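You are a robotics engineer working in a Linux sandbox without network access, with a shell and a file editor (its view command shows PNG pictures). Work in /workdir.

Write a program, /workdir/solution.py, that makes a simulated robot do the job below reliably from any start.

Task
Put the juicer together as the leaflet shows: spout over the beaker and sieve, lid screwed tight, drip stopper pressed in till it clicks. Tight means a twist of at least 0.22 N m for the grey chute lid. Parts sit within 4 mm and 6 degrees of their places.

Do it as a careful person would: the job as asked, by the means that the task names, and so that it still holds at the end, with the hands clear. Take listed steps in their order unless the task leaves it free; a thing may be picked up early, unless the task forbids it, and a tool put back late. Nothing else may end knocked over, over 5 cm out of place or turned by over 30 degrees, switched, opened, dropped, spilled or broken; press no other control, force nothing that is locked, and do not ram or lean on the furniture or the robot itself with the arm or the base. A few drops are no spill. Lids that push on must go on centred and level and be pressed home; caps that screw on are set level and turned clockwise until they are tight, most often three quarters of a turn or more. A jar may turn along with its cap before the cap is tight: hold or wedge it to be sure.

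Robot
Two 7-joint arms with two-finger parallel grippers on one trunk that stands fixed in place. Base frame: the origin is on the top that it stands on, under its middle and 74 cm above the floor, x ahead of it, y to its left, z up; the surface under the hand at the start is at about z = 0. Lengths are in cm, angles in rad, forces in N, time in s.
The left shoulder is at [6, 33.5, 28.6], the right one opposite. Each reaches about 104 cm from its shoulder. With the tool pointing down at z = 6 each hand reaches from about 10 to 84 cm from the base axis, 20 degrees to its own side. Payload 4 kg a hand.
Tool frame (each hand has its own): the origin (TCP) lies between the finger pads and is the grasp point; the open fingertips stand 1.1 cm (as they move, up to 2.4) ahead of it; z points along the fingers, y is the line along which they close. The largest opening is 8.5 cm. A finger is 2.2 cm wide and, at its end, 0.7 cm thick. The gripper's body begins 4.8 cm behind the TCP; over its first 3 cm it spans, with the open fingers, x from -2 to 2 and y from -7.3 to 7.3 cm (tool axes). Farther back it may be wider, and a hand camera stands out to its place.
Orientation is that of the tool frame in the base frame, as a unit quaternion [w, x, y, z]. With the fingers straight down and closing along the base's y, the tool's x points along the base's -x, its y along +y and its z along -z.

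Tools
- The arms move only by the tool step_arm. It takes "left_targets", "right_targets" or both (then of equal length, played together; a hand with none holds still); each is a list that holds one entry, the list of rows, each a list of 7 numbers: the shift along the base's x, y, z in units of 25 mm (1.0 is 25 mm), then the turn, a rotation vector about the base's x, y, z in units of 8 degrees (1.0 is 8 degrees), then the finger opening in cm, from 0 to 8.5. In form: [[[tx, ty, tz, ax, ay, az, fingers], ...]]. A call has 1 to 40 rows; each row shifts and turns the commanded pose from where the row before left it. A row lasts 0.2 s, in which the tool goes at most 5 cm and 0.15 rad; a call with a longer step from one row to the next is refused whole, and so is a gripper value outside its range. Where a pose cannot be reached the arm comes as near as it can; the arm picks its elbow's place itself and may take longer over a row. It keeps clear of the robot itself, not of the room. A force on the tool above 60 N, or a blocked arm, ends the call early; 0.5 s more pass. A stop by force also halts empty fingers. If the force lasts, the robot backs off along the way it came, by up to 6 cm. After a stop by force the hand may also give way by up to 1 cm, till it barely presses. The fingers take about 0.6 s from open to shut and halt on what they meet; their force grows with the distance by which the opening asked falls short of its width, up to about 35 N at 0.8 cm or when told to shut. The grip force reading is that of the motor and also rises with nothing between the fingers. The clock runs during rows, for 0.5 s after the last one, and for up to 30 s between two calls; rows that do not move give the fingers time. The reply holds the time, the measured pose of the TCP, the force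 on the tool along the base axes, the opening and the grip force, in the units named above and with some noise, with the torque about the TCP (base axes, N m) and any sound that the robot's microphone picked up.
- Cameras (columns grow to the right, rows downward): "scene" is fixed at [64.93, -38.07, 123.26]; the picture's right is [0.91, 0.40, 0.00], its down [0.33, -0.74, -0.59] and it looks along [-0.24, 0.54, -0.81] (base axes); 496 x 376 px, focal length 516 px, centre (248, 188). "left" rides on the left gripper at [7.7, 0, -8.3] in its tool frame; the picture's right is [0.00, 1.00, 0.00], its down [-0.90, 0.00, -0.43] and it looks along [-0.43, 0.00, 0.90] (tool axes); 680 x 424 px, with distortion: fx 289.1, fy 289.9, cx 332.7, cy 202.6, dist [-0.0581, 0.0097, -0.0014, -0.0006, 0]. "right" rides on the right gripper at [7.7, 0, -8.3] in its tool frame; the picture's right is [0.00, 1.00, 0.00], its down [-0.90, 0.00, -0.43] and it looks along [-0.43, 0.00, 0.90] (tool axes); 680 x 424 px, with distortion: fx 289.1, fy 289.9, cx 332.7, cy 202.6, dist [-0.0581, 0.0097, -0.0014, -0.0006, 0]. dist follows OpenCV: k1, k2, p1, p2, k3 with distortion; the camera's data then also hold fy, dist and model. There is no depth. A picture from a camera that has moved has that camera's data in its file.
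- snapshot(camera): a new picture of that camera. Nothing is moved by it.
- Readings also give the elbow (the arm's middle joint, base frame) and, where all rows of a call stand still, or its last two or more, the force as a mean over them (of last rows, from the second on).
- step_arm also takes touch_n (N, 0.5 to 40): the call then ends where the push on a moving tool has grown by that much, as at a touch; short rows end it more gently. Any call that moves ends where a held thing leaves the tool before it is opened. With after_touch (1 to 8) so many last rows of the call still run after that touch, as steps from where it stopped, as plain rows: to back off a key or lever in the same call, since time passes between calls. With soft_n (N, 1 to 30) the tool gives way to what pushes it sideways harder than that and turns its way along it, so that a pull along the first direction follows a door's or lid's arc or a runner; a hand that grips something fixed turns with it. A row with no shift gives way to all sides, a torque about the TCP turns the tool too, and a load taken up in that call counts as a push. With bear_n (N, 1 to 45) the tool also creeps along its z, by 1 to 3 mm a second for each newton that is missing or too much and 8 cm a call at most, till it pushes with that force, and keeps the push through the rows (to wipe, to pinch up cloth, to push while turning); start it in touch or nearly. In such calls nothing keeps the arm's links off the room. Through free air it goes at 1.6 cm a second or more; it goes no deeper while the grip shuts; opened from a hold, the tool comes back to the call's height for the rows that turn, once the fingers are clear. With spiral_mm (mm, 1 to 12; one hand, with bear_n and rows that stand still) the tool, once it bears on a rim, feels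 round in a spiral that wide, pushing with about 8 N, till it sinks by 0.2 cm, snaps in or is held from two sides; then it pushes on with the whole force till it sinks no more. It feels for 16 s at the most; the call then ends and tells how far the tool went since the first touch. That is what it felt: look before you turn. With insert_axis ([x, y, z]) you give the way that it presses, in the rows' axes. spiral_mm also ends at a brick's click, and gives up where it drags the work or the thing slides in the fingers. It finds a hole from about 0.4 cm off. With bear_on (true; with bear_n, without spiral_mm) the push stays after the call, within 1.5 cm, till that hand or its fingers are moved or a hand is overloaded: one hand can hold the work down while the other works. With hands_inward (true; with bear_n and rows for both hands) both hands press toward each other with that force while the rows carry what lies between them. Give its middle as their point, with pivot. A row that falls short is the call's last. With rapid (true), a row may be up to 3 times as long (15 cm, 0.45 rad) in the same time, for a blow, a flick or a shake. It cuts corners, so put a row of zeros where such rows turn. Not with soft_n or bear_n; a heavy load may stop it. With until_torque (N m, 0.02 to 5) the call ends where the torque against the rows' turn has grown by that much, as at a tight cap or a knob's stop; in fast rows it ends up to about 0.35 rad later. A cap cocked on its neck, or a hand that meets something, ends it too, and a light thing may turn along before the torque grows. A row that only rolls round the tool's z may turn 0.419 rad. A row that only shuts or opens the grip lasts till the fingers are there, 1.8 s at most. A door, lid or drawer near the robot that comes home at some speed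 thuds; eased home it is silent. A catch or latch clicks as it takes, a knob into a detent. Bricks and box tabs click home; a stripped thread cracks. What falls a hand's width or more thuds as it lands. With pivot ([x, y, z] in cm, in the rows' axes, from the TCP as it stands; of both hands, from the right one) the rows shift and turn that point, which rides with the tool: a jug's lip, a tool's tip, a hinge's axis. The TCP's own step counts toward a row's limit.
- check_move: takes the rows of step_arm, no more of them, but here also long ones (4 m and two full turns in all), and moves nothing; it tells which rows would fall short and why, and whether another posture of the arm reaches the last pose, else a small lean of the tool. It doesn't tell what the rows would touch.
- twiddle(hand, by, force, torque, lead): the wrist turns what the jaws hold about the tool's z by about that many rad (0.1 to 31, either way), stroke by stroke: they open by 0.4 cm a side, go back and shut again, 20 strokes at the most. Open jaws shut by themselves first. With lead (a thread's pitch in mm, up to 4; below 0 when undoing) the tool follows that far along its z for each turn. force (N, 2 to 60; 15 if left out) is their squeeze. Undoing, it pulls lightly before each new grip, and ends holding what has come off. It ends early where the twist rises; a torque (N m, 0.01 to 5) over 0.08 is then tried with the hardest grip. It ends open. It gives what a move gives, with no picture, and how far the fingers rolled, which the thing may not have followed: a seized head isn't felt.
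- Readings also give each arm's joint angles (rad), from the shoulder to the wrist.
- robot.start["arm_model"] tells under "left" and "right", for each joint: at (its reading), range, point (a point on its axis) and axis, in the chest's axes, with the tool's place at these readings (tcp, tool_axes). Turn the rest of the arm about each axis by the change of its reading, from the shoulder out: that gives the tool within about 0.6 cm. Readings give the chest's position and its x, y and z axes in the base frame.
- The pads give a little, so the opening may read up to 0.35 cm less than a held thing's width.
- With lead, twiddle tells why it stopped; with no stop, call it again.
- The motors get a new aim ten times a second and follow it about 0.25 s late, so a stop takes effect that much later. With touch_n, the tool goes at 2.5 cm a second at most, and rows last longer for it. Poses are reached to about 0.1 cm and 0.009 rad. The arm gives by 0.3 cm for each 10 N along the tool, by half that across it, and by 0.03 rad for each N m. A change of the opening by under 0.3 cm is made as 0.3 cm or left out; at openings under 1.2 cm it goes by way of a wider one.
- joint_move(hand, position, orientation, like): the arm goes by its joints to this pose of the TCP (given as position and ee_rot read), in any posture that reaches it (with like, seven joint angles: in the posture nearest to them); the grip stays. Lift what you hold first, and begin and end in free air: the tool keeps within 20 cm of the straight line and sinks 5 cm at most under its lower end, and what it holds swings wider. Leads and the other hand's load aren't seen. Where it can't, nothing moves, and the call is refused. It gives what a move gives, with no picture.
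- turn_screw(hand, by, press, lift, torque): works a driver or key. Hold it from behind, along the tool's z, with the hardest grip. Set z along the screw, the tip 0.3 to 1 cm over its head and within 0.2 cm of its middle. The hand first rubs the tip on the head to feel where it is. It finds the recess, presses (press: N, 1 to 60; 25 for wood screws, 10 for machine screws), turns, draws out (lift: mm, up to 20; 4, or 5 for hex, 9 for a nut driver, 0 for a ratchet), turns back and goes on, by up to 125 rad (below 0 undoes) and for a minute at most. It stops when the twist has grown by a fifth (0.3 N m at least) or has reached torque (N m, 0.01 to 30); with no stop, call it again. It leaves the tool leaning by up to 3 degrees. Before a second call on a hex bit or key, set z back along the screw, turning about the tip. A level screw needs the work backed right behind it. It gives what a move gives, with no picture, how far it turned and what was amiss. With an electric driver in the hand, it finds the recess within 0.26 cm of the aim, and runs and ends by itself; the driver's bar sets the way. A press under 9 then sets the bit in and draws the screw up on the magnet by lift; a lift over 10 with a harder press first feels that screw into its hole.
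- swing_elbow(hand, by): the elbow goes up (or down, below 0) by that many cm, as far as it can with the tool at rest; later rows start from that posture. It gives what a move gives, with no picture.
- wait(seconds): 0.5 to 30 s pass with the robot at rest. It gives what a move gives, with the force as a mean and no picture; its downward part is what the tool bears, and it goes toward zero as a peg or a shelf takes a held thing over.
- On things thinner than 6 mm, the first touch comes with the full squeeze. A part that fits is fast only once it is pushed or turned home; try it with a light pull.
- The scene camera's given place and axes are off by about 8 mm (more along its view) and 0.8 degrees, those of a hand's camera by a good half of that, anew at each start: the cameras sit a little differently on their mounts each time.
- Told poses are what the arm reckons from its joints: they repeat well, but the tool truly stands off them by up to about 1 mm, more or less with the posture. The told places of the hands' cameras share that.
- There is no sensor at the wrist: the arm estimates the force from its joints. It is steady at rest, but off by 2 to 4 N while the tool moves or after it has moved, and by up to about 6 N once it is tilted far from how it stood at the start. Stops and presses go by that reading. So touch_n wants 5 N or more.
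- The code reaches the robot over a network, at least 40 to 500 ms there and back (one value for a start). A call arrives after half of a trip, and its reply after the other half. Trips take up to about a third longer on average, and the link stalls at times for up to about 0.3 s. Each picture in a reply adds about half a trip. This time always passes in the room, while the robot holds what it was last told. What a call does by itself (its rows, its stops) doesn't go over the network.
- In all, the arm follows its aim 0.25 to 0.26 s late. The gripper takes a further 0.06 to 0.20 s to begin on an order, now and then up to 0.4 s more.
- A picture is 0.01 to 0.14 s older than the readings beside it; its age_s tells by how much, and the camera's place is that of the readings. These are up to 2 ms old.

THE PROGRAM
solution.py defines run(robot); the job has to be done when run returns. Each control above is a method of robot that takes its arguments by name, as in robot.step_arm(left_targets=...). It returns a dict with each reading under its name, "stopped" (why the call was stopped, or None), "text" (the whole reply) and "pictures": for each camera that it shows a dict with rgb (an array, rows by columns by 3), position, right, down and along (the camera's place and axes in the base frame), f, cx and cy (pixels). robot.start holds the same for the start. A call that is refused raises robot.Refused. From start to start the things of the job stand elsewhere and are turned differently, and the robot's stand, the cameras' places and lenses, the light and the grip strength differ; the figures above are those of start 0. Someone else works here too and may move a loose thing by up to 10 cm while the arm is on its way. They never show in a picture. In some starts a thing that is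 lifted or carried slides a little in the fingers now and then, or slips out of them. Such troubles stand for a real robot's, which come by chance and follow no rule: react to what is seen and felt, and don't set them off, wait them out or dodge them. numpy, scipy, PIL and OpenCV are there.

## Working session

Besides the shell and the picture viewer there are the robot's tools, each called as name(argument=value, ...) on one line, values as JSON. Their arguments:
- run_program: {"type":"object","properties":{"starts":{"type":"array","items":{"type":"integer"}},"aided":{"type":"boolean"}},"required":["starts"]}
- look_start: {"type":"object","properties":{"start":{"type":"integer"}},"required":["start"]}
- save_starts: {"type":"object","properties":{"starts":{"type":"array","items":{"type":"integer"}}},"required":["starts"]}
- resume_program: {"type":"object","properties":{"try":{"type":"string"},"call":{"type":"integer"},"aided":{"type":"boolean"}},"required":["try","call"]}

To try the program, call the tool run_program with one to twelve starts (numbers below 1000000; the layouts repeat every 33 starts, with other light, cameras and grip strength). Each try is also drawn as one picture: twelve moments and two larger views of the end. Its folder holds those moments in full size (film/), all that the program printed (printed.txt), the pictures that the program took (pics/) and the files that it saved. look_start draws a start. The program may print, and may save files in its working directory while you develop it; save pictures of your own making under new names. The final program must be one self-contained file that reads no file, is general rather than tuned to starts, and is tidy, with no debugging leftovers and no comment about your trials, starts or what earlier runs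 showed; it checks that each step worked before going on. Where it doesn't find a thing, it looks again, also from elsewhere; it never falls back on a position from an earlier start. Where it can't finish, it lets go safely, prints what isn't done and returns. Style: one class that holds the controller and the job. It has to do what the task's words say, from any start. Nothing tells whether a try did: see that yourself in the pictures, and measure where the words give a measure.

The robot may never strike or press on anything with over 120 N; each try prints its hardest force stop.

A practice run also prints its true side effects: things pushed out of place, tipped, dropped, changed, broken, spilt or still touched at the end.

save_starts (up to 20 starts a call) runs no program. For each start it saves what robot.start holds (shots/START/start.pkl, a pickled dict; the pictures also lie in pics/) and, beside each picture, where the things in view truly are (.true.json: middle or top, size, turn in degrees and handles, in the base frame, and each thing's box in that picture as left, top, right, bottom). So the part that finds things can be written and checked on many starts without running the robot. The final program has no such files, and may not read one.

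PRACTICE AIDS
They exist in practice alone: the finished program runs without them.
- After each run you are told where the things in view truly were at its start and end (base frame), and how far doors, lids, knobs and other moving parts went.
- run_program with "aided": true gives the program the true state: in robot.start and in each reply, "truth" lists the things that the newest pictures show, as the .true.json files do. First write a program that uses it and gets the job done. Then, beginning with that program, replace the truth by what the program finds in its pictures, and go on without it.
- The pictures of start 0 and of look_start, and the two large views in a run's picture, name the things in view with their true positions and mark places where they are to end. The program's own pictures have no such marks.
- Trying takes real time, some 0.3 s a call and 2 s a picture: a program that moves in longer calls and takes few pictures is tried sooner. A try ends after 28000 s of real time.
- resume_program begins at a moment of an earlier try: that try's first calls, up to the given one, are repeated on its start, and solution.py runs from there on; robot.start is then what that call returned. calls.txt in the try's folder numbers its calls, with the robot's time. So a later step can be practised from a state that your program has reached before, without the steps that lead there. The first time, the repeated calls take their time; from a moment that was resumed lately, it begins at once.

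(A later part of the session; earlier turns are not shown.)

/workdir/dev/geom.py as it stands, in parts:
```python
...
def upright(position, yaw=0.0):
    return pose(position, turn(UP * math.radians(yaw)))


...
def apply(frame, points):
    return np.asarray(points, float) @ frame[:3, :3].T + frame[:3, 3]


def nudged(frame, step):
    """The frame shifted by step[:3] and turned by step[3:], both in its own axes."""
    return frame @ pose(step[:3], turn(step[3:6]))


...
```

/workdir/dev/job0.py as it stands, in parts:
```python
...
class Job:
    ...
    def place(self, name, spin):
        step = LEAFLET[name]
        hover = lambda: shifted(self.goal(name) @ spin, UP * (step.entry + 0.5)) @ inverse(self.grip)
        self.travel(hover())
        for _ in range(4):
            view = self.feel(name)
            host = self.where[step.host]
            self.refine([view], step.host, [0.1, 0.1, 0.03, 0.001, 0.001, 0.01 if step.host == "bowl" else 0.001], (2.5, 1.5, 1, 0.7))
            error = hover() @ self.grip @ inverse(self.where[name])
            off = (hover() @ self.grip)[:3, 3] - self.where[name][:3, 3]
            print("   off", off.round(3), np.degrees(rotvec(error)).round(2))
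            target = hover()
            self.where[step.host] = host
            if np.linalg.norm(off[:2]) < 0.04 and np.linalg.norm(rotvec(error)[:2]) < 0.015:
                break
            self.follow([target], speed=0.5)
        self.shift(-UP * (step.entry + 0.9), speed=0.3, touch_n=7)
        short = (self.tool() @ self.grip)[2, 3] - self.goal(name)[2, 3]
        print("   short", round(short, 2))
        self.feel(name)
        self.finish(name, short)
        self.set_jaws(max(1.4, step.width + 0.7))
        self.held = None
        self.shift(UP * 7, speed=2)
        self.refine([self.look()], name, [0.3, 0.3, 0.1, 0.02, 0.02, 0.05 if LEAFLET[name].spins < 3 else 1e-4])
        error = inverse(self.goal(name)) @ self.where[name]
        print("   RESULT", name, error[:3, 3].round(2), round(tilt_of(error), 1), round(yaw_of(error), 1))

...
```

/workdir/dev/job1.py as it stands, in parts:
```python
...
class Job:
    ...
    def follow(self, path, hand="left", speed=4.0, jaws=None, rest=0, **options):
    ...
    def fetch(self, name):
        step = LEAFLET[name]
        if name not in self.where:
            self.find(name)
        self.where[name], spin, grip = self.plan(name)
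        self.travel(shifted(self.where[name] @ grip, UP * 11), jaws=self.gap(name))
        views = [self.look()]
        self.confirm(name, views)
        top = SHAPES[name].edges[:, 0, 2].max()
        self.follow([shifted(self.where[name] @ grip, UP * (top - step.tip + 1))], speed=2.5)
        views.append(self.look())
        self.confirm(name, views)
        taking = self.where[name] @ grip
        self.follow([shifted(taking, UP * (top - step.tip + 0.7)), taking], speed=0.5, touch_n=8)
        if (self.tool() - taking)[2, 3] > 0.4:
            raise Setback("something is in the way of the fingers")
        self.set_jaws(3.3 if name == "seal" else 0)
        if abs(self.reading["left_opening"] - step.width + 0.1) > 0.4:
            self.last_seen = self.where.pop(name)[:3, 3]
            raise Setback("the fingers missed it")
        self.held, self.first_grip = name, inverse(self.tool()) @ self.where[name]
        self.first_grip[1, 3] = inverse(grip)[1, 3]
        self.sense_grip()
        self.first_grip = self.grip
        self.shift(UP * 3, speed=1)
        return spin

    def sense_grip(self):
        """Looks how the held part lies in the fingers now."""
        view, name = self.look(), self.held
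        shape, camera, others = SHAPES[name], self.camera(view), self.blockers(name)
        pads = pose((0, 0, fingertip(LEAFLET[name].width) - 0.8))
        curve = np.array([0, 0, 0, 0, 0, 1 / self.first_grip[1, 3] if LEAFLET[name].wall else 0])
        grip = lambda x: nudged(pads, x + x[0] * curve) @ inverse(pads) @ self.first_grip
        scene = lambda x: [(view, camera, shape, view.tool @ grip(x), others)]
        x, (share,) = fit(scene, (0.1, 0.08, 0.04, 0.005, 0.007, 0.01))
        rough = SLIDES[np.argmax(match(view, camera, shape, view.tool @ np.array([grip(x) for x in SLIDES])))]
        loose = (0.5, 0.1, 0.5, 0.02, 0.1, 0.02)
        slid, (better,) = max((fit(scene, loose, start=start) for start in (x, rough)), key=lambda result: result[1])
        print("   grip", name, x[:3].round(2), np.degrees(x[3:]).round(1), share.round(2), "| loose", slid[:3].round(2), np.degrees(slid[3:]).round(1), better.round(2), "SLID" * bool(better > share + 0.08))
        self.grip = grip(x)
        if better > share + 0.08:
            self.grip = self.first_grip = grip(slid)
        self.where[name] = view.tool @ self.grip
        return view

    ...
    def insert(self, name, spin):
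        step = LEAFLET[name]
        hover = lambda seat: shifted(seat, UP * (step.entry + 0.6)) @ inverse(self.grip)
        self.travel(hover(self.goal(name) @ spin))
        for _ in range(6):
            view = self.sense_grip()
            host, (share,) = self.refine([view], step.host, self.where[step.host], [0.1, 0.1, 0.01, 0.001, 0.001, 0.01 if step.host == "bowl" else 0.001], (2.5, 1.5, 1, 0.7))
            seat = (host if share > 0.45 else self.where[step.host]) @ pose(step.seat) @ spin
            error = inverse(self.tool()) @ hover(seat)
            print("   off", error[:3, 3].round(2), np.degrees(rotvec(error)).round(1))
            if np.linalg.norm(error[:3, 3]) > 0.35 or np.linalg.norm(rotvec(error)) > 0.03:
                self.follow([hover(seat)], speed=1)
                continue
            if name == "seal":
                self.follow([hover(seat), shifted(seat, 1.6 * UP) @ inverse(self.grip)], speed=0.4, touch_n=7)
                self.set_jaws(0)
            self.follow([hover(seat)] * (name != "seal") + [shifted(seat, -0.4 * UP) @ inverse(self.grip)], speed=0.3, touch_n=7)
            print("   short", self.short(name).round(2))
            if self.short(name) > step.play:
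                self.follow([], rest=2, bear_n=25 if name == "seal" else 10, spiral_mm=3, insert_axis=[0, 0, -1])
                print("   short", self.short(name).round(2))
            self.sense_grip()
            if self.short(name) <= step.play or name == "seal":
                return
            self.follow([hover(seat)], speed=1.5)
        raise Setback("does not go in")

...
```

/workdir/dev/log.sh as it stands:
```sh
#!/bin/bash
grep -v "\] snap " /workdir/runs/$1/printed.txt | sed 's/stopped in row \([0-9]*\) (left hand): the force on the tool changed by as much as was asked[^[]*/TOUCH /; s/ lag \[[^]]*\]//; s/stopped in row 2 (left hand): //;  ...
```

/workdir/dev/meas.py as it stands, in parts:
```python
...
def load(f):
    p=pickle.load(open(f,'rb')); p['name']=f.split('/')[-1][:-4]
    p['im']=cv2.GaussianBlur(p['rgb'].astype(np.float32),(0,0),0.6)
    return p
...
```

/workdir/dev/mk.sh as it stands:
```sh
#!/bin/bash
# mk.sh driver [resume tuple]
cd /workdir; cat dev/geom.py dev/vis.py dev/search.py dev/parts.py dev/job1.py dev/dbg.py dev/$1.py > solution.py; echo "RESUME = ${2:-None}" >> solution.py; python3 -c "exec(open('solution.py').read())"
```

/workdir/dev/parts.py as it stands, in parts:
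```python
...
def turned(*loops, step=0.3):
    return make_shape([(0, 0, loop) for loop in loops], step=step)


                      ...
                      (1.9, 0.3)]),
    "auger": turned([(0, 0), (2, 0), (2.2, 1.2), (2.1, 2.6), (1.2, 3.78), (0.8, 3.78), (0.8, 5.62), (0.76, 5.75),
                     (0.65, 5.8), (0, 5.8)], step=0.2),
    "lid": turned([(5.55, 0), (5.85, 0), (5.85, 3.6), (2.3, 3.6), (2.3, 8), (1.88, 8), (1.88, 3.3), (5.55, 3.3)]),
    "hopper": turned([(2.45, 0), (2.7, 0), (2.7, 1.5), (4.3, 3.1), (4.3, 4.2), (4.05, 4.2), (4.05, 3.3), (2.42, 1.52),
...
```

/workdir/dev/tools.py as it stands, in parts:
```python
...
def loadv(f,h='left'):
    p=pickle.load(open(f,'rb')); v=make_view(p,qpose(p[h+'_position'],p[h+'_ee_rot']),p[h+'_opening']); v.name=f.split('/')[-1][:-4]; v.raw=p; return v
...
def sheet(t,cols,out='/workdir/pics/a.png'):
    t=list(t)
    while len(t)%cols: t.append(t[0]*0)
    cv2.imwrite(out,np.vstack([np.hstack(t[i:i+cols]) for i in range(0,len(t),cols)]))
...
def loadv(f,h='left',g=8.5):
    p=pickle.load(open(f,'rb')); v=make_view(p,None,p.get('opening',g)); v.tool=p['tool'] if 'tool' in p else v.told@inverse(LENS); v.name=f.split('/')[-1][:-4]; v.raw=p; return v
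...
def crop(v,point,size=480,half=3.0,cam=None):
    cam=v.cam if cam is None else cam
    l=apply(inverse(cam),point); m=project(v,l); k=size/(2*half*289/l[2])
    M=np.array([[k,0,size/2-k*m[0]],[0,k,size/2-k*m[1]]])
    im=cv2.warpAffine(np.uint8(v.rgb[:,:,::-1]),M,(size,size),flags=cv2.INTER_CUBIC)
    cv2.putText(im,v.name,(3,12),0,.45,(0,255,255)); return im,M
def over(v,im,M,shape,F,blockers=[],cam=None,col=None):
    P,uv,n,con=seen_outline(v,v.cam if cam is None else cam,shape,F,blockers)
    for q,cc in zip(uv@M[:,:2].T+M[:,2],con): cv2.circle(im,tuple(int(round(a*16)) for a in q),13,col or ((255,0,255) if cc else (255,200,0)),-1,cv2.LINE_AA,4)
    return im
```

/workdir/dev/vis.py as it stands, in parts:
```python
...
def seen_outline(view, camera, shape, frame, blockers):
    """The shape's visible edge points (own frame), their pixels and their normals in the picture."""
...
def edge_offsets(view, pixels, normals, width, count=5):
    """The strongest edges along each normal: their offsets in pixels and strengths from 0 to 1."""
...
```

View /workdir/pics/a.png

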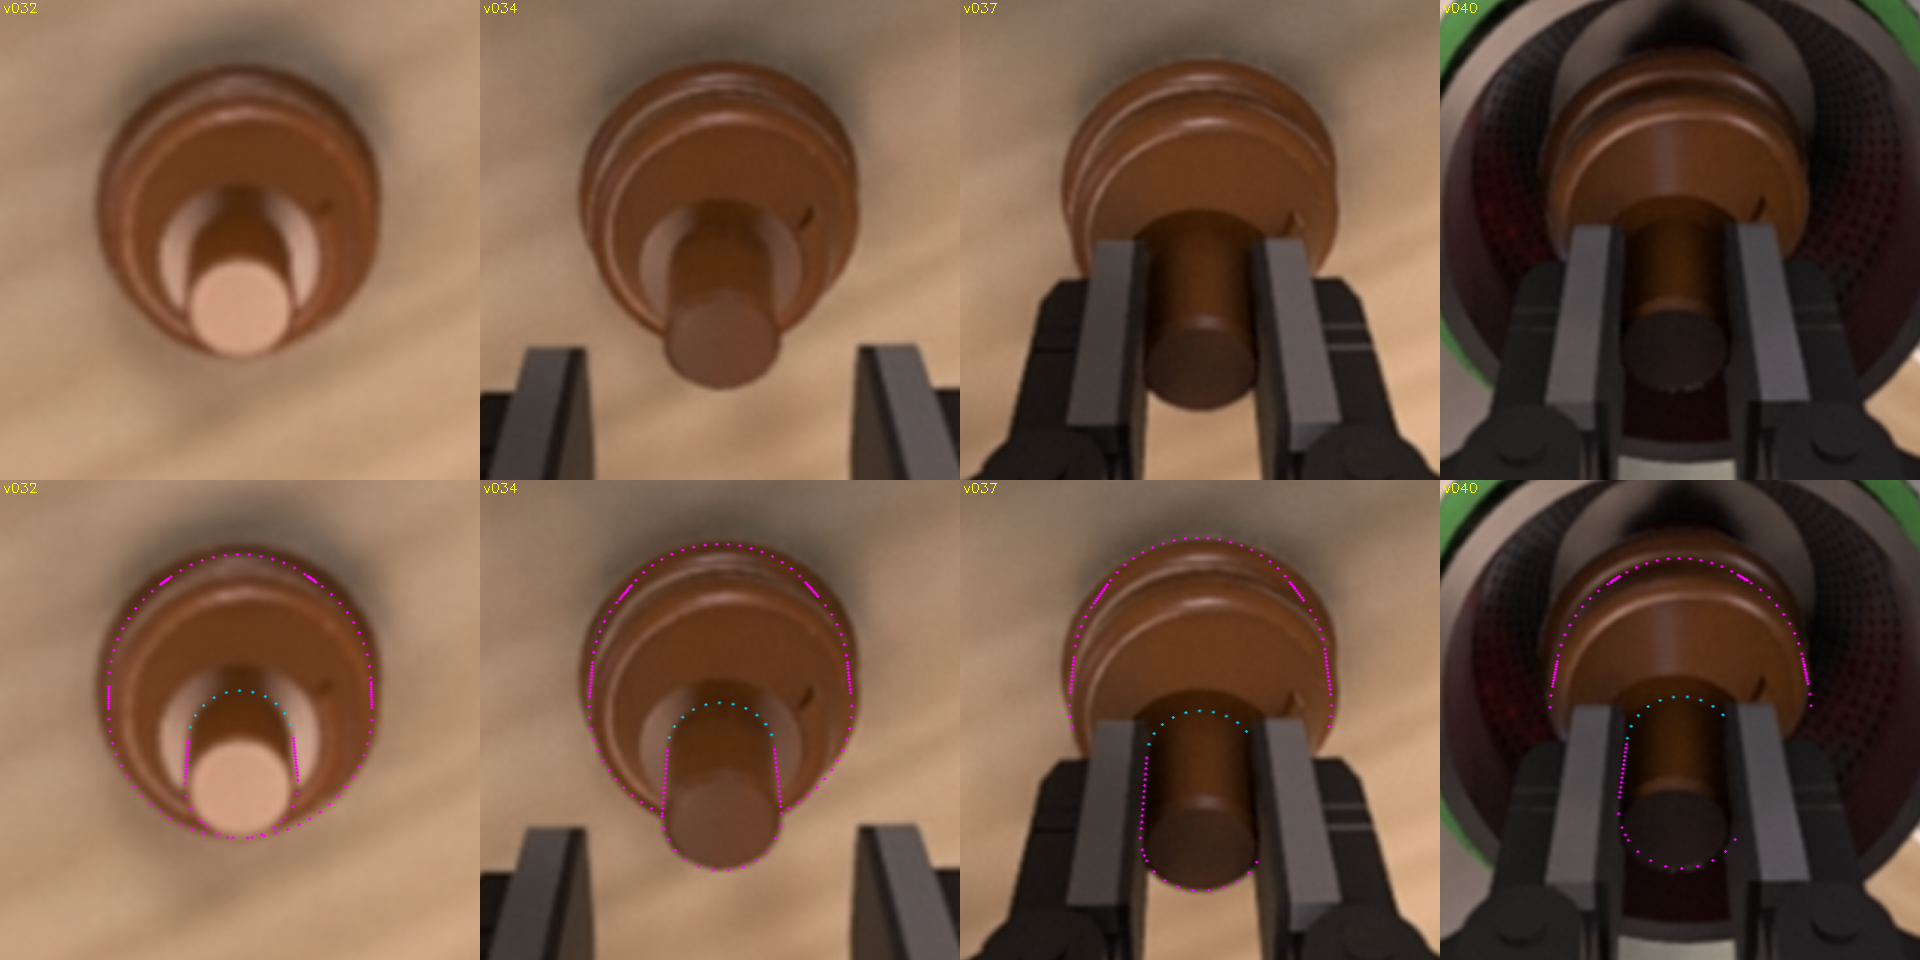

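```bash
cd /workdir && cat > /tmp/a.py <<'E'
exec(open('/workdir/dev/tools.py').read())
import os
T=[]
fs=['runs/005_start21/side_auger.pkl','runs/005_start21/top_auger.pkl','runs/005_start21/side_beaker.pkl','runs/005_start21/side_basket.pkl','runs/005_start21/side_bowl.pkl','runs/005_start21/side_sieve.pkl','runs/005_start21/top_basket.pkl','runs/005_start21/top_beaker.pkl']
cal=np.load('dev/cal005.npy'); print(cal)
for f in fs:
    v=loadv(f); v.cam=nudged(v.told,cal[:6])
    F=upright((32.5,10.5,0.92))
    im,M=crop(v,apply(F,(0,0,2.8)),480,3.8)
    T.append(im.copy())
sheet(T,4)
E
python3 /tmp/a.py; cat dev/m6.py | head -30
```

```text
[-0.145 -0.04   0.316 -0.008  0.001  0.004 -0.002]
exec(open('dev/m5.py').read())
# rectified top views of the outlet at two heights
t=[]
for z,c in ((3.6,8),(2.45,-8)):
  for nm in ('top_bowl','bowl_270_20','bowl_90_20','bowl_90_-12') if c>0 else ('top_bowl','bowl_90_20','bowl_270_20','bowl_270_-12'):
    v=[v for v in V if v.name==nm][0]
    X,Y=np.meshgrid(np.arange(-2.5,2.5,1/80),np.arange(-2.5,2.5,1/80)+c,indexing='ij')
    uv=project(v,apply(inverse(v.cam),np.stack([X,Y,0*X+z],-1)+AT['bowl']))
    im=np.uint8(np.clip(sample(v.rgb,uv,cv2.INTER_CUBIC)[...,::-1],0,255)).copy()
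    for i in range(0,400,40):
        for j in range(0,400,40): cv2.circle(im,(j,i),2 if (i,j)==(200,200) else 1,(255,0,255),-1)
    t.append(im)
for nm,x in (('side_bowl',1.7),('side_auger',1.7),('side_bowl',1.0),('side_basket',1.0)):
    v=[v for v in V if v.name==nm][0]
    Z,Y=np.meshgrid(np.arange(5,0,-1/80),np.arange(-2.5,2.5,1/80)+(8 if x>1.5 else -8),indexing='ij')
    uv=project(v,apply(inverse(v.cam),np.stack([0*Z+x,Y,Z],-1)+AT['bowl']))
    im=np.uint8(np.clip(sample(v.rgb,uv,cv2.INTER_CUBIC)[...,::-1],0,255)).copy()
    for i in range(0,400,40):
        for j in range(0,400,40): cv2.circle(im,(j,i),2 if (i,j)==(200,200) else 1,(255,0,255),-1)
    t.append(im)
sheet(t,4)
for y in (7.6,8.3,8.7): fline('bowl',(-1,y,3.6),(1,y,3.6))
for x in (-1.7,1.7): fline('bowl',(x,5.7,3.6),(x,7.3,3.6))
for x in (-1,1): fline('bowl',(x,-5.7,2.4),(x,-7.6,2.4))
for x in (-1.25,1.25): fline('gate',(x,-.4,3.55),(x,.4,3.55))
for y in (-.55,.55): fline('gate',(-1,y,3.55),(1,y,3.55)); fline('gate',(-1,y,2.1),(1,y,2.1))
```

View /workdir/pics/a.png

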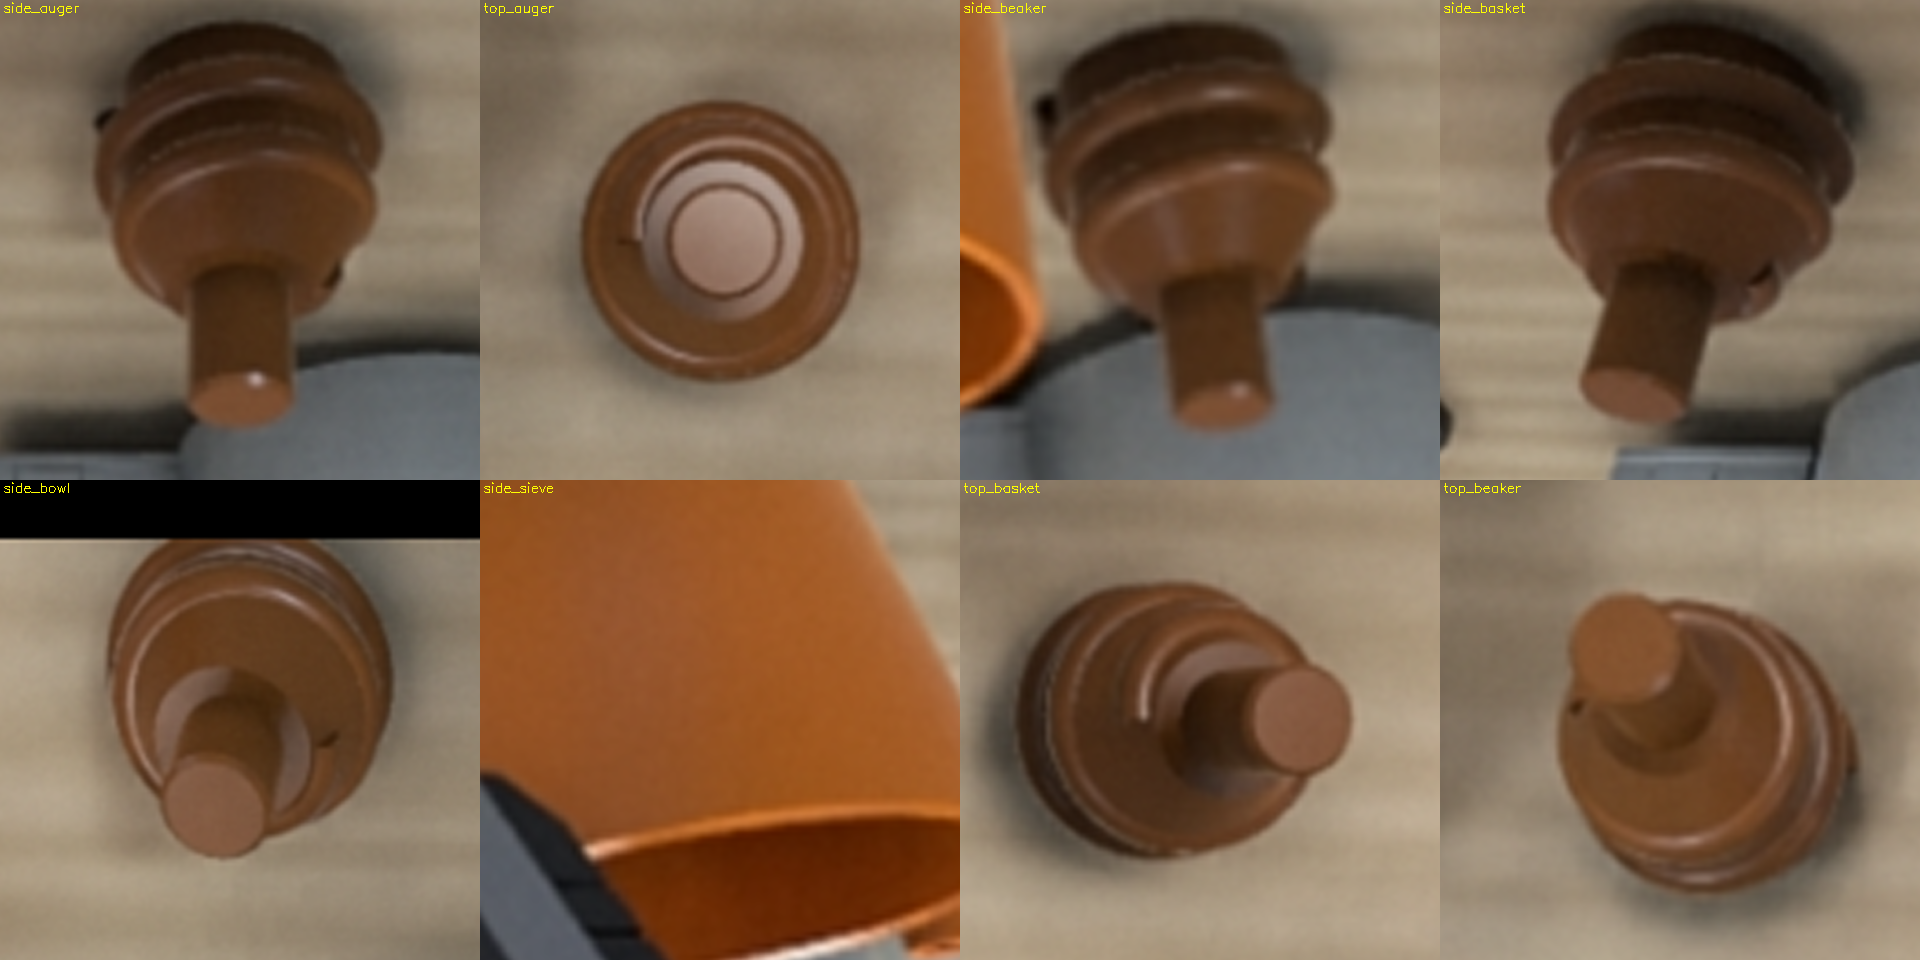

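```bash
cd /workdir && cat > /tmp/a.py <<'E'
exec(open('/workdir/dev/tools.py').read())
fs=['side_auger','top_auger','side_beaker','side_basket','side_bowl','top_basket','top_beaker']
cal=np.load('dev/cal005.npy')
V=[]
for f in fs:
    v=loadv('runs/005_start21/%s.pkl'%f); v.cam=nudged(v.told,cal[:6]); v.F=upright((32.5,10.5,0.9)); V.append(v)
for n in (32,34,37):
    v=loadv('runs/014_start0/v%03d.pkl'%n); v.F=upright((32.5,10.5,0.95)); V.append(v)
def mk(p):
    r0,r1,z1,z2,r3,z3,rf,zf=p
    return turned([(0,0),(r0,0),(r0,0.5),(r1,z1),(r1,z2),(r3,z3),(rf,zf),(0.8,zf),(0.8,5.66),(0.68,5.8),(0,5.8)],step=0.2)
def score(p):
    sh=mk(p); s=[]
    for v in V:
        P,uv,n,con=seen_outline(v,v.cam,sh,v.F,[])
        o,st=edge_offsets(v,uv,n,6)
        s.append(((st*np.exp(-0.5*(o/1.2)**2)).max(1)*con).sum()/con.sum())
    return np.array(s)
p=np.array([2.0,2.33,1.0,2.2,2.0,2.9,1.2,3.78])
best=score(p).mean()
for step in (0.2,0.1,0.05,0.025):
  for it in range(2):
    for i in range(6):
        for d in (-step,step):
            q=p.copy(); q[i]+=d; s=score(q).mean()
            if s>best: best,p=s,q
print(p,score(p))
T=[]
for v in V[:2]+V[4:]:
    im,M=crop(v,apply(v.F,(0,0,2.8)),480,3.8); T.append(over(v,im,M,mk(p),v.F))
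sheet(T,4)
E
python3 /tmp/a.py
```

```text
[1.975 2.355 1.    1.8   1.8   3.225 1.2   3.78 ] [0.802 0.907 0.802 0.735 0.862 0.864 0.797 0.898 0.849 0.829]
```

View /workdir/pics/a.png

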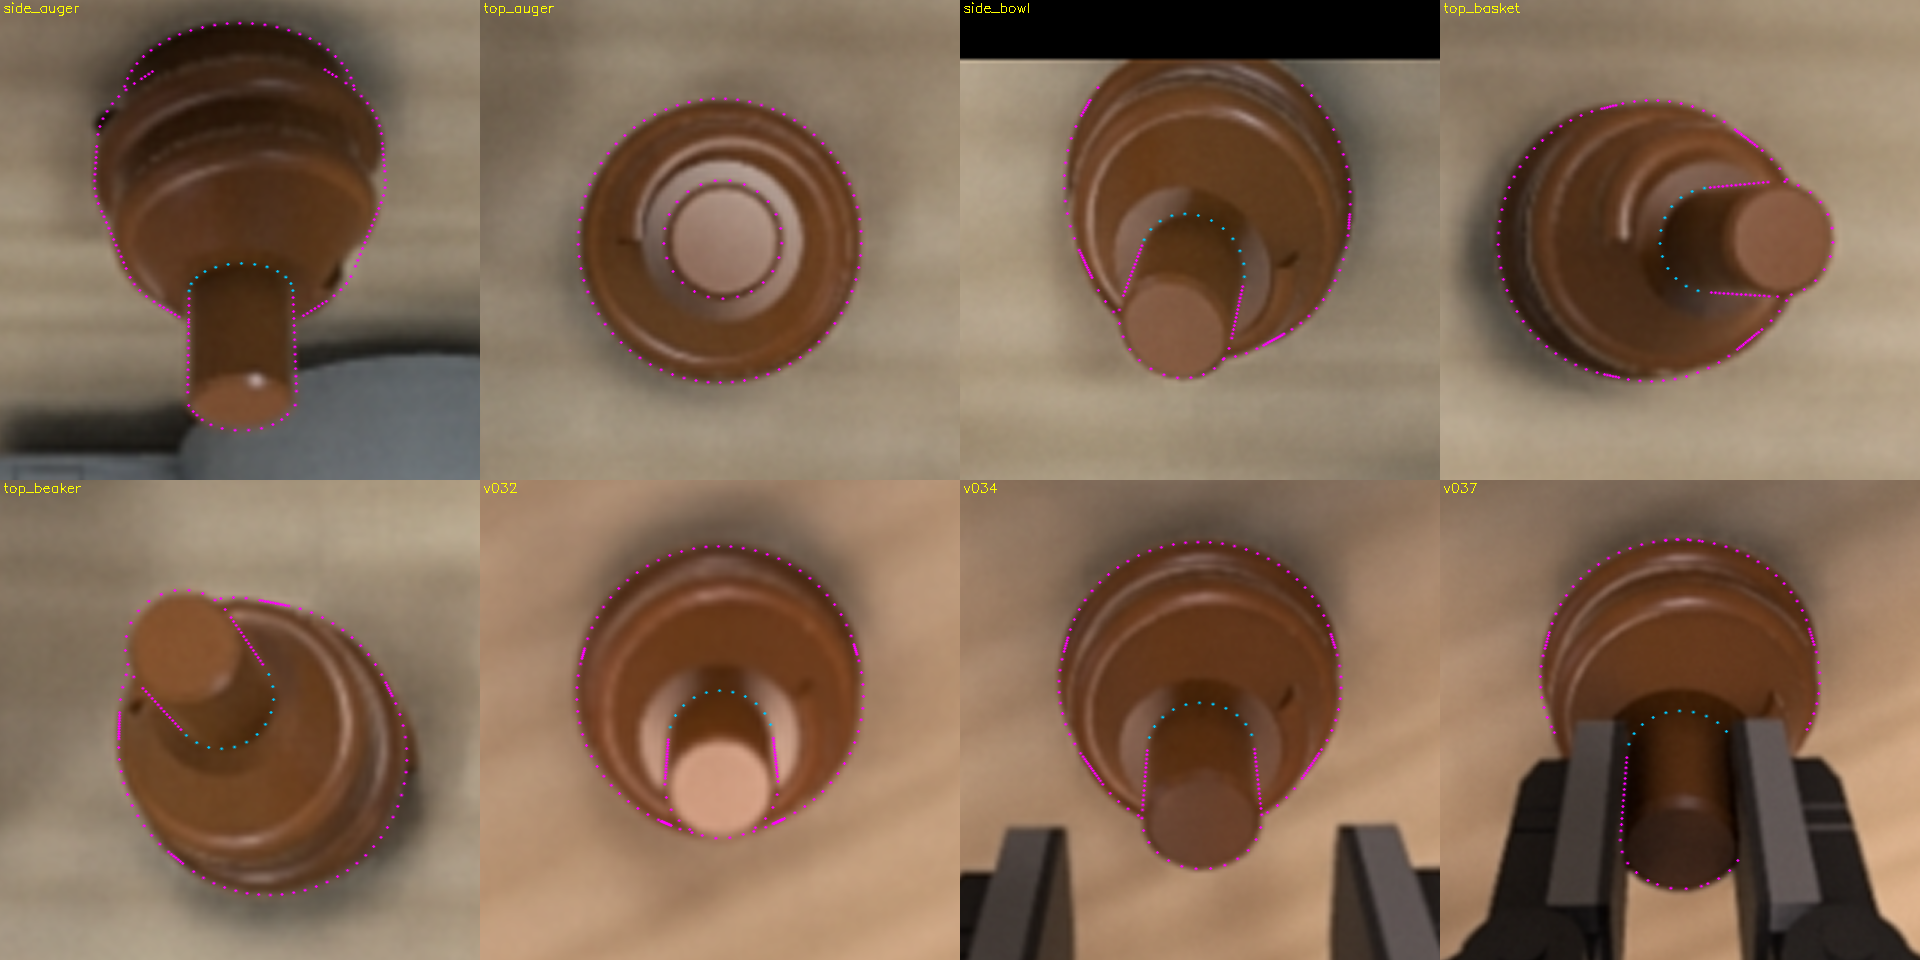

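```bash
cd /workdir && python3 - <<'E'
s=open('dev/parts.py').read()
a=s.index('    "auger": turned('); b=s.index('    "lid": turned(')
s=s[:a]+'''    "auger": turned([(0, 0), (1.98, 0), (1.98, 0.5), (2.34, 1), (2.34, 1.8), (1.8, 3.2), (1.2, 3.78), (0.8, 3.78),
                     (0.8, 5.66), (0.68, 5.8), (0, 5.8)], step=0.2),
'''+s[b:]
open('dev/parts.py','w').write(s)
s=open('dev/job1.py').read()
s=s.replace('''        self.sense_grip()
        self.first_grip = self.grip
''','''        self.sense_grip(fresh=True)
        self.first_grip = self.grip
''').replace('def sense_grip(self):','def sense_grip(self, fresh=False):').replace('''        if better > share + 0.08:
            self.grip''','''        if better > share + 0.08 and not fresh:
            self.grip''').replace('self.follow([hover(seat)], speed=1)\n','self.follow([hover(seat)], speed=0.5, touch_n=7)\n').replace('step.entry + 0.6','step.entry + 0.9')
open('dev/job1.py','w').write(s)
E
dev/mk.sh e6 "('014_start0/v030.pkl','auger','job.where[\"basket\"]=job.goal(\"basket\")')"
```

```text
(no output)
```

resume_program(try="014_start0", call=173, aided=true)

```text
start 0: the program ran to its end; ended at 368 s after 64 calls; force stops 0; side effects: none; picture: runs/015_start0/film.png
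truly, at the start (base frame, cm): orange beaker middle [41.0, 17.5, 5.1], turned 90.0 degrees; black pulp cup middle [41.7, 51.7, 5.1], turned 90.0 degrees; white sieve middle [41.0, 26.5, 2.4], turned 90.0 degrees; grey juicing bowl middle [20.0, 6.6, 3.9], turned 90.0 degrees; red seal middle [41.0, 33.5, 1.6], turned 90.0 degrees; green wiper ring middle [33.0, 70.5, 3.9], turned 90.0 degrees; strainer basket middle [32.5, 0.5, 4.4], turned 90.0 degrees; brown auger middle [32.5, 10.5, 3.8], turned 90.0 degrees; cream hopper middle [33.9, 58.3, 3.0], turned 90.0 degrees; black pusher middle [21.5, 69.5, 5.3], turned 90.0 degrees; yellow pulp gate middle [41.0, 45.3, 2.7], turned 90.0 degrees; grey chute lid middle [20.7, 57.8, 4.9], turned 90.0 degrees; orange drip stopper middle [41.0, 39.5, 2.4], turned 90.0 degrees; juicer base middle [23.5, 35.0, 8.2], turned 90.0 degrees; juicer board middle [29.5, 35.0, 1.1], turned 90.0 degrees
truly, at the end (base frame, cm): orange beaker middle [23.5, 25.2, 5.7], turned 45.0 degrees; black pulp cup middle [23.4, 45.0, 5.7], turned 105.0 degrees; white sieve middle [23.6, 25.3, 9.6], turned -15.0 degrees; grey juicing bowl middle [23.6, 35.2, 13.9], turned 90.0 degrees; cream hopper middle [23.6, 35.0, 25.0], turned 45.0 degrees; black pusher middle [23.7, 35.1, 24.3], turned 45.0 degrees; yellow pulp gate middle [23.5, 43.3, 14.3], turned 90.0 degrees; grey chute lid middle [23.6, 35.1, 20.1], turned 30.0 degrees; orange drip stopper middle [23.6, 26.5, 14.6], turned -14.0 degrees; juicer base middle [23.5, 35.0, 8.2], turned 90.0 degrees; juicer board middle [29.5, 35.0, 1.1], turned 90.0 degrees
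3]
   RESULT hopper [-0.06  0.01  0.03] 0.6 -14.5 0.85
   true hopper [23.6, 35.0, 25.0] yaw 45.0 tilt 0 [22.9, 27.1]
pusher plan 0.0 0.84 lean 0 yaws -105 -150
  [50] 350s l  [21.5, 69.47, 21.25] yaw -104.7 tilt 0.1 F [-0.8, 0.7, -0.5] Mz 0.05 g 4.41 0.0 j4 1.82 j7 -0.05 lag [-0.15  0.05  0.07]  
  [51] snap left
   fit pusher [ 0.014  0.035 -0.039] [-0.  0.  0.] [0.7] -> [21.53 69.48  0.91]
  [52] 351s l  [21.6, 69.45, 13.04] yaw -105.3 tilt 0.2 F [-1.4, -0.7, 0.0] Mz 0.15 g 4.41 0.1 j4 1.94 j7 0.00 lag [-0.08  0.02  0.01]  
  [53] snap left
   fit pusher [ 0.011 -0.003 -0.038] [-0.  0.  0.] [0.71 0.66] -> [21.52 69.47  0.87]
  [54] 353s l {'touch_n': 8} [21.54, 69.53, 10.13] yaw -104.7 tilt 0.4 F [0.3, -1.0, -0.8] Mz 0.03 g 4.41 0.1 j4 1.97 j7 0.02 lag [-0.06  0.09 -0.02]  
  [55] 354s l  [21.52, 69.54, 10.2] yaw -104.8 tilt 0.3 F [-0.5, -0.7, -0.8] Mz 0.02 g 2.76 34.9 j4 1.97 j7 0.03 lag [-0.08  0.1   0.05]  
  [56] snap left
   grip pusher [-0.02  0.04  0.01] [ 0.8  0.3 -0. ] 0.71 | loose [-0.05  0.06  0.04] [ 1.1  0.6 -0. ] 0.74 
  [57] 356s l  [21.48, 69.48, 13.23] yaw -105.0 tilt 0.3 F [-0.5, 0.0, -2.2] Mz -0.04 g 2.76 34.9 j4 1.94 j7 0.01 lag [-0.12  0.04  0.08]  
  [58] 360s l  [23.59, 35.09, 34.74] yaw -149.7 tilt 0.9 F [0.0, -0.5, 0.7] Mz 0.13 g 2.76 34.9 j4 1.98 j7 -0.25 lag [-0.17 -0.01  0.08]  
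  [59] snap left
   grip pusher [-0.01  0.01  0.  ] [0.2 0.3 0. ] 0.68 | loose [-0.03  0.02  0.03] [ 0.2  0.5 -0. ] 0.68 
   fit hopper [-0.08   0.009  0.002] [-0.   -0.01 -0.  ] [0.84] -> [23.67 35.01 23.  ]
   off [ 0.14  0.01 -0.  ] [-0.2 -0.5  0. ]
  [60] 366s l {'touch_n': 7} [23.76, 35.2, 29.22] yaw -149.7 tilt 1.5 F [-1.4, -0.8, 1.6] Mz 0.1 g 2.76 35.0 j4 2.14 j7 -0.25 lag [0. 0. 0.] stopped in row 21 (left hand): the force on the tool changed by as much as was asked; the commanded pose now lies on the row's line, as far along as t 
   short -0.02
  [61] snap left
   grip pusher [-0.03  0.   -0.01] [-0. -0.  0.] 0.75 | loose [ 0.02  0.01 -0.05] [ 0.1 -0.9 -0. ] 0.75 
  [62] 367s l  [23.76, 35.2, 29.22] yaw -149.7 tilt 1.5 F [-0.5, -0.6, 0.7] Mz 0.1 g 3.64 0.1 j4 2.14 j7 -0.25 lag [0. 0. 0.]  
  [63] 368s l  [23.81, 35.25, 36.21] yaw -149.7 tilt 1.5 F [-0.2, -1.7, -1.7] Mz 0.21 g 3.64 0.1 j4 1.93 j7 -0.25 lag [ 0.05  0.05 -0.01]  
  [64] snap left
   fit pusher [ 0.013 -0.016 -0.099] [ 0.27  0.34 -0.  ] [0.74] -> [23.64 35.   19.8 ]
   RESULT pusher [-0.05  0.01 -0.1 ] 0.4 30.0 0.74
   true pusher [23.7, 35.1, 24.3] yaw 45.0 tilt 0 [19.9, 28.7]
```

```bash
cd /workdir && dev/log.sh 015_start0 330
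```

```text
auger plan 0.0 0.49 lean 0 yaws 150 -165
  [1] 242s l  [32.53, 10.5, 18.49] yaw 150.3 tilt 0.3 F [-0.6, -1.4, 0.5] Mz 0.15 g 3.18 0.0 j4 1.98 j7 -0.56  
   fit auger [-0.047  0.006  0.02 ] [ 0. -0. -0.] [0.85] -> [32.54 10.47  0.97]
  [3] 243s l  [32.51, 10.51, 10.26] yaw 149.9 tilt 0.2 F [-1.3, -0.2, 0.8] Mz 0.06 g 3.18 0.0 j4 2.11 j7 -0.74  
   fit auger [-0.003 -0.001  0.061] [ 0.  0. -0.] [0.85 0.76] -> [32.54 10.47  1.03]
  [5] 245s l {'touch_n': 8} [32.54, 10.42, 7.56] yaw 149.9 tilt 0.1 F [-0.5, -0.3, 0.1] Mz 0.01 g 3.18 0.0 j4 2.13 j7 -0.80  
  [6] 246s l  [32.54, 10.42, 7.57] yaw 150.0 tilt 0.1 F [-0.4, -0.2, 0.1] Mz 0.01 g 1.57 34.3 j4 2.13 j7 -0.80  
   grip auger [-0.01  0.04  0.01] [ 0.5 -0.   0. ] 0.8 | loose [-0.34  0.04  0.33] [-1.1 -6.4 -0.1] 0.77 
  [8] 248s l  [32.53, 10.49, 10.64] yaw 150.0 tilt 0.1 F [-1.2, -2.1, -0.9] Mz 0.08 g 1.57 34.9 j4 2.10 j7 -0.73  
  [9] 251s l  [23.58, 34.97, 22.96] yaw -164.8 tilt 0.3 F [-1.5, 0.5, -1.4] Mz 0.06 g 1.57 35.0 j4 2.31 j7 0.10  
   grip auger [ 0.04  0.08 -0.02] [0.1 0.2 0. ] 0.69 | loose [-0.22  0.06  0.09] [-0.3 -3.9 -0. ] 0.81 SLID
   fit bowl [0.148 0.016 0.001] [-0.   -0.01  0.06] [0.51] -> [23.63 34.99 10.95]
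   off [ 0.18 -0.11 -0.18] [0.1 4.  0. ]
  [11] 252s l {'touch_n': 7} [23.72, 35.11, 23.24] yaw -164.8 tilt 4.2 F [-0.9, -0.2, -2.1] Mz 0.02 g 1.57 34.8 j4 2.34 j7 0.16  
   grip auger [0.03 0.01 0.01] [-0.1 -0.  -0. ] 0.78 | loose [0.   0.01 0.04] [-0.2  0.2 -0. ] 0.78 
   fit bowl [0.149 0.006 0.001] [-0.   -0.01  0.15] [0.51] -> [23.63 34.98 10.95]
   off [-0.02 -0.01  0.08] [ 0.5 -0.1 -0. ]
  [13] 254s l {'touch_n': 7} [23.72, 35.18, 22.19] yaw -164.8 tilt 4.0 F [-0.2, -1.6, 0.7] Mz 0.1 g 1.57 35.2 j4 2.37 j7 0.14 TOUCH 
   short 2.14
  [14] 261s l {'bear_n': 10, 'spiral_mm': 3} [23.43, 34.94, 20.0] yaw -164.8 tilt 4.6 F [-2.3, -0.8, 0.7] Mz 0.16 g 1.57 35.1 j4 2.44 j7 0.11 it sank and bears again, or is held from two sides ['the left tool went since the first touch: [-0.32, -0.26, -2.17]']
   short -0.05
   grip auger [ 0.17 -0.02 -0.03] [0.  0.2 0. ] 0.75 | loose [ 0.37 -0.01 -0.27] [ 0.2 -1.8  0. ] 0.81 
  [16] 263s l  [23.43, 34.94, 20.0] yaw -164.8 tilt 4.6 F [-1.8, -0.6, -0.1] Mz 0.15 g 2.34 0.0 j4 2.44 j7 0.11  
  [17] 264s l  [23.44, 34.91, 27.0] yaw -164.8 tilt 4.6 F [-0.3, -0.3, -2.7] Mz 0.14 g 2.34 0.0 j4 2.25 j7 0.15  
   fit auger [-0.097 -0.026  0.277] [ 0.08 -1.65 -0.  ] [0.81] -> [23.56 34.94 13.68]
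   RESULT auger [ 0.08 -0.03  0.28] 0.8 -164.9 0.81
   true auger [23.6, 35.0, 16.3] yaw 136.0 tilt 0 [13.4, 19.2]
lid plan 0.0 0.0 lean 0 yaws -105 -165
  [19] 268s l  [20.72, 57.83, 19.94] yaw -105.1 tilt 0.2 F [-0.6, -1.2, -0.4] Mz 0.03 g 6.16 0.1 j4 2.14 j7 -0.28  
   fit lid [0.006 0.013 0.044] [-0.  0. -0.] [0.78] -> [20.71 57.79  0.99]
  [21] 269s l  [20.74, 57.8, 12.2] yaw -105.2 tilt 0.1 F [-1.1, -2.0, -0.4] Mz -0.01 g 6.16 0.1 j4 2.27 j7 -0.33  
   fit lid [-0.023  0.016  0.049] [-0.  0. -0.] [0.77 0.8 ] -> [20.73 57.81  1.04]
  [23] 272s l {'touch_n': 8} [20.69, 57.8, 9.09] yaw -104.7 tilt 0.1 F [-0.5, -1.7, 0.1] Mz 0.17 g 6.16 0.0 j4 2.31 j7 -0.35  
  [24] 273s l  [20.71, 57.8, 9.1] yaw -104.7 tilt 0.0 F [-0.5, -1.4, 0.2] Mz 0.19 g 4.44 34.6 j4 2.31 j7 -0.35  
   grip lid [0.03 0.05 0.01] [ 0.1 -0.   0. ] 0.8 | loose [0.03 0.05 0.01] [ 0.1 -0.   0. ] 0.8 
  [26] 274s l  [20.73, 57.8, 12.16] yaw -104.7 tilt 0.0 F [-1.9, -0.4, -2.0] Mz 0.05 g 4.44 34.5 j4 2.27 j7 -0.33  
  [27] 278s l  [23.37, 34.98, 27.22] yaw -164.4 tilt 0.1 F [-0.6, -0.8, -0.7] Mz 0.14 g 4.44 34.9 j4 2.20 j7 0.12  
   grip lid [0.01 0.   0.  ] [-0.  0. -0.] 0.71 | loose [ 0.01 -0.    0.01] [-0.   0.1 -0. ] 0.71 
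   fit bowl [0.105 0.099 0.001] [ 0.   -0.01 -0.42] [0.52] -> [23.58 35.07 10.95]
   off [ 0.18 -0.08 -0.  ] [0.1 0.  0.6]
  [29] 281s l {'touch_n': 7} [23.52, 35.07, 24.71] yaw -165.2 tilt 0.3 F [-1.9, -1.4, 0.9] Mz 0.12 g 4.44 34.5 j4 2.26 j7 0.11 TOUCH 
   short 0.39
   grip lid [ 0.02 -0.02 -0.01] [-0.3  0.3  0. ] 0.78 | loose [ 0.02 -0.02 -0.  ] [-0.3  0.4 -0. ] 0.78 
  [31] 283s l  [23.53, 35.1, 24.72] yaw -165.2 tilt 0.4 F [-1.9, -1.0, 0.4] Mz 0.06 g 5.28 0.0 j4 2.27 j7 0.11  
  [32] 324s ltwiddle {'by': 12, 'force': 30, 'torque': 0.32, 'lead': 4} [23.44, 35.01, 24.32] yaw -165.5 tilt 0.8 F [-1.7, -0.7, -0.5] Mz 0.11 g 6.72 0.1 j4 2.29 j7 -0.02 the twist at the wrist rose to the torque asked for ['fingers rolled: 6.126', 'strokes: 5', 'stopped: the twist at the wrist rose to the torque asked for']
  [33] 326s l  [23.42, 35.04, 31.35] yaw -165.4 tilt 0.9 F [-1.7, -0.8, -2.3] Mz -0.02 g 6.72 0.1 j4 2.09 j7 -0.00  
   fit lid [-0.04   0.026 -0.011] [-0.12  0.01  0.  ] [0.76] -> [23.63 35.05 16.24]
   RESULT lid [ 0.16  0.08 -0.01] 0.1 -165.6 0.76
   true lid [23.6, 35.1, 20.1] yaw 30.0 tilt 0 [16.1, 24.1]
hopper plan 0.0 0.01 lean 0 yaws -135 180
  [35] 329s l  [36.81, 55.41, 17.69] yaw -135.1 tilt 0.3 F [-1.0, -0.8, -0.7] Mz 0.17 g 1.99 0.1 j4 1.92 j7 -0.15  
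   fit hopper [-0.048  0.005  0.042] [-0. -0. -0.] [0.9] -> [33.94 58.33  0.99]
  [37] 331s l  [36.84, 55.37, 8.6] yaw -135.1 tilt 0.1 F [-0.5, -1.8, 0.5] Mz 0.07 g 1.99 0.0 j4 2.03 j7 -0.17  
   fit hopper [0.006 0.015 0.034] [-0.  0. -0.] [0.92 0.76] -> [33.94 58.32  1.02]
  [39] 332s l {'touch_n': 8} [36.9, 55.46, 6.85] yaw -135.1 tilt 0.1 F [-0.5, -1.6, -0.4] Mz 0.0 g 1.99 0.0 j4 2.05 j7 -0.17  
  [40] 334s l  [36.9, 55.45, 6.84] yaw -135.1 tilt 0.5 F [-0.9, -1.1, -0.7] Mz 0.06 g 0.45 31.7 j4 2.06 j7 -0.17  
   grip hopper [-0.    0.05  0.  ] [ 0.2 -0.1  0.9] 0.79 | loose [0.01 0.05 0.02] [ 0.4 -0.1  0.9] 0.8 
  [42] 335s l  [36.89, 55.43, 9.9] yaw -135.1 tilt 0.5 F [-1.6, -1.3, -2.2] Mz 0.08 g 0.45 31.4 j4 2.03 j7 -0.17  
  [43] 339s l  [23.54, 31.02, 30.92] yaw -179.4 tilt 0.6 F [-0.1, -0.9, 0.6] Mz 0.1 g 0.45 31.6 j4 2.10 j7 0.09  
   grip hopper [ 0.   -0.02 -0.  ] [-0.  -0.2  0.2] 0.76 | loose [ 0.01 -0.02 -0.01] [-0.1 -0.2  0.2] 0.76 
   fit lid [-0.062 -0.011 -0.002] [-0.01 -0.01  0.  ] [0.78] -> [23.61 35.04 16.25]
   off [ 0.1   0.03 -0.04] [0.1 0.4 0.1]
  [45] 342s l {'touch_n': 7} [23.72, 30.92, 28.78] yaw -179.4 tilt 0.5 F [-0.1, -0.5, 1.4] Mz 0.03 g 0.45 31.7 j4 2.15 j7 0.08 TOUCH 
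   short -0.03
   grip hopper [-0.01 -0.04 -0.05] [ 0.6 -0.3 -0.4] 0.74 | loose [-0.04 -0.03 -0.03] [ 0.9 -0.3 -0.4] 0.75 
  [47] 344s l  [23.66, 31.02, 28.77] yaw -179.8 tilt 0.5 F [1.0, -1.1, 0.6] Mz 0.02 g 1.4 0.1 j4 2.16 j7 0.09  
  [48] 345s l  [23.57, 31.0, 35.84] yaw -179.8 tilt 0.8 F [-0.1, -0.4, -2.1] Mz 0.13 g 1.4 0.0 j4 1.95 j7 0.10  
   fit hopper [-0.015 -0.001  0.027] [0.31 0.02 0.  ] [0.85] -> [23.62 35.02 23.03]
   RESULT hopper [-0.06  0.01  0.03] 0.6 -14.5 0.85
   true hopper [23.6, 35.0, 25.0] yaw 45.0 tilt 0 [22.9, 27.1]
pusher plan 0.0 0.84 lean 0 yaws -105 -150
  [50] 350s l  [21.5, 69.47, 21.25] yaw -104.7 tilt 0.1 F [-0.8, 0.7, -0.5] Mz 0.05 g 4.41 0.0 j4 1.82 j7 -0.05  
   fit pusher [ 0.014  0.035 -0.039] [-0.  0.  0.] [0.7] -> [21.53 69.48  0.91]
  [52] 351s l  [21.6, 69.45, 13.04] yaw -105.3 tilt 0.2 F [-1.4, -0.7, 0.0] Mz 0.15 g 4.41 0.1 j4 1.94 j7 0.00  
   fit pusher [ 0.011 -0.003 -0.038] [-0.  0.  0.] [0.71 0.66] -> [21.52 69.47  0.87]
  [54] 353s l {'touch_n': 8} [21.54, 69.53, 10.13] yaw -104.7 tilt 0.4 F [0.3, -1.0, -0.8] Mz 0.03 g 4.41 0.1 j4 1.97 j7 0.02  
  [55] 354s l  [21.52, 69.54, 10.2] yaw -104.8 tilt 0.3 F [-0.5, -0.7, -0.8] Mz 0.02 g 2.76 34.9 j4 1.97 j7 0.03  
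   grip pusher [-0.02  0.04  0.01] [ 0.8  0.3 -0. ] 0.71 | loose [-0.05  0.06  0.04] [ 1.1  0.6 -0. ] 0.74 
  [57] 356s l  [21.48, 69.48, 13.23] yaw -105.0 tilt 0.3 F [-0.5, 0.0, -2.2] Mz -0.04 g 2.76 34.9 j4 1.94 j7 0.01  
  [58] 360s l  [23.59, 35.09, 34.74] yaw -149.7 tilt 0.9 F [0.0, -0.5, 0.7] Mz 0.13 g 2.76 34.9 j4 1.98 j7 -0.25  
   grip pusher [-0.01  0.01  0.  ] [0.2 0.3 0. ] 0.68 | loose [-0.03  0.02  0.03] [ 0.2  0.5 -0. ] 0.68 
   fit hopper [-0.08   0.009  0.002] [-0.   -0.01 -0.  ] [0.84] -> [23.67 35.01 23.  ]
   off [ 0.14  0.01 -0.  ] [-0.2 -0.5  0. ]
  [60] 366s l {'touch_n': 7} [23.76, 35.2, 29.22] yaw -149.7 tilt 1.5 F [-1.4, -0.8, 1.6] Mz 0.1 g 2.76 35.0 j4 2.14 j7 -0.25 TOUCH 
   short -0.02
   grip pusher [-0.03  0.   -0.01] [-0. -0.  0.] 0.75 | loose [ 0.02  0.01 -0.05] [ 0.1 -0.9 -0. ] 0.75 
  [62] 367s l  [23.76, 35.2, 29.22] yaw -149.7 tilt 1.5 F [-0.5, -0.6, 0.7] Mz 0.1 g 3.64 0.1 j4 2.14 j7 -0.25  
  [63] 368s l  [23.81, 35.25, 36.21] yaw -149.7 tilt 1.5 F [-0.2, -1.7, -1.7] Mz 0.21 g 3.64 0.1 j4 1.93 j7 -0.25  
   fit pusher [ 0.013 -0.016 -0.099] [ 0.27  0.34 -0.  ] [0.74] -> [23.64 35.   19.8 ]
   RESULT pusher [-0.05  0.01 -0.1 ] 0.4 30.0 0.74
   true pusher [23.7, 35.1, 24.3] yaw 45.0 tilt 0 [19.9, 28.7]
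```

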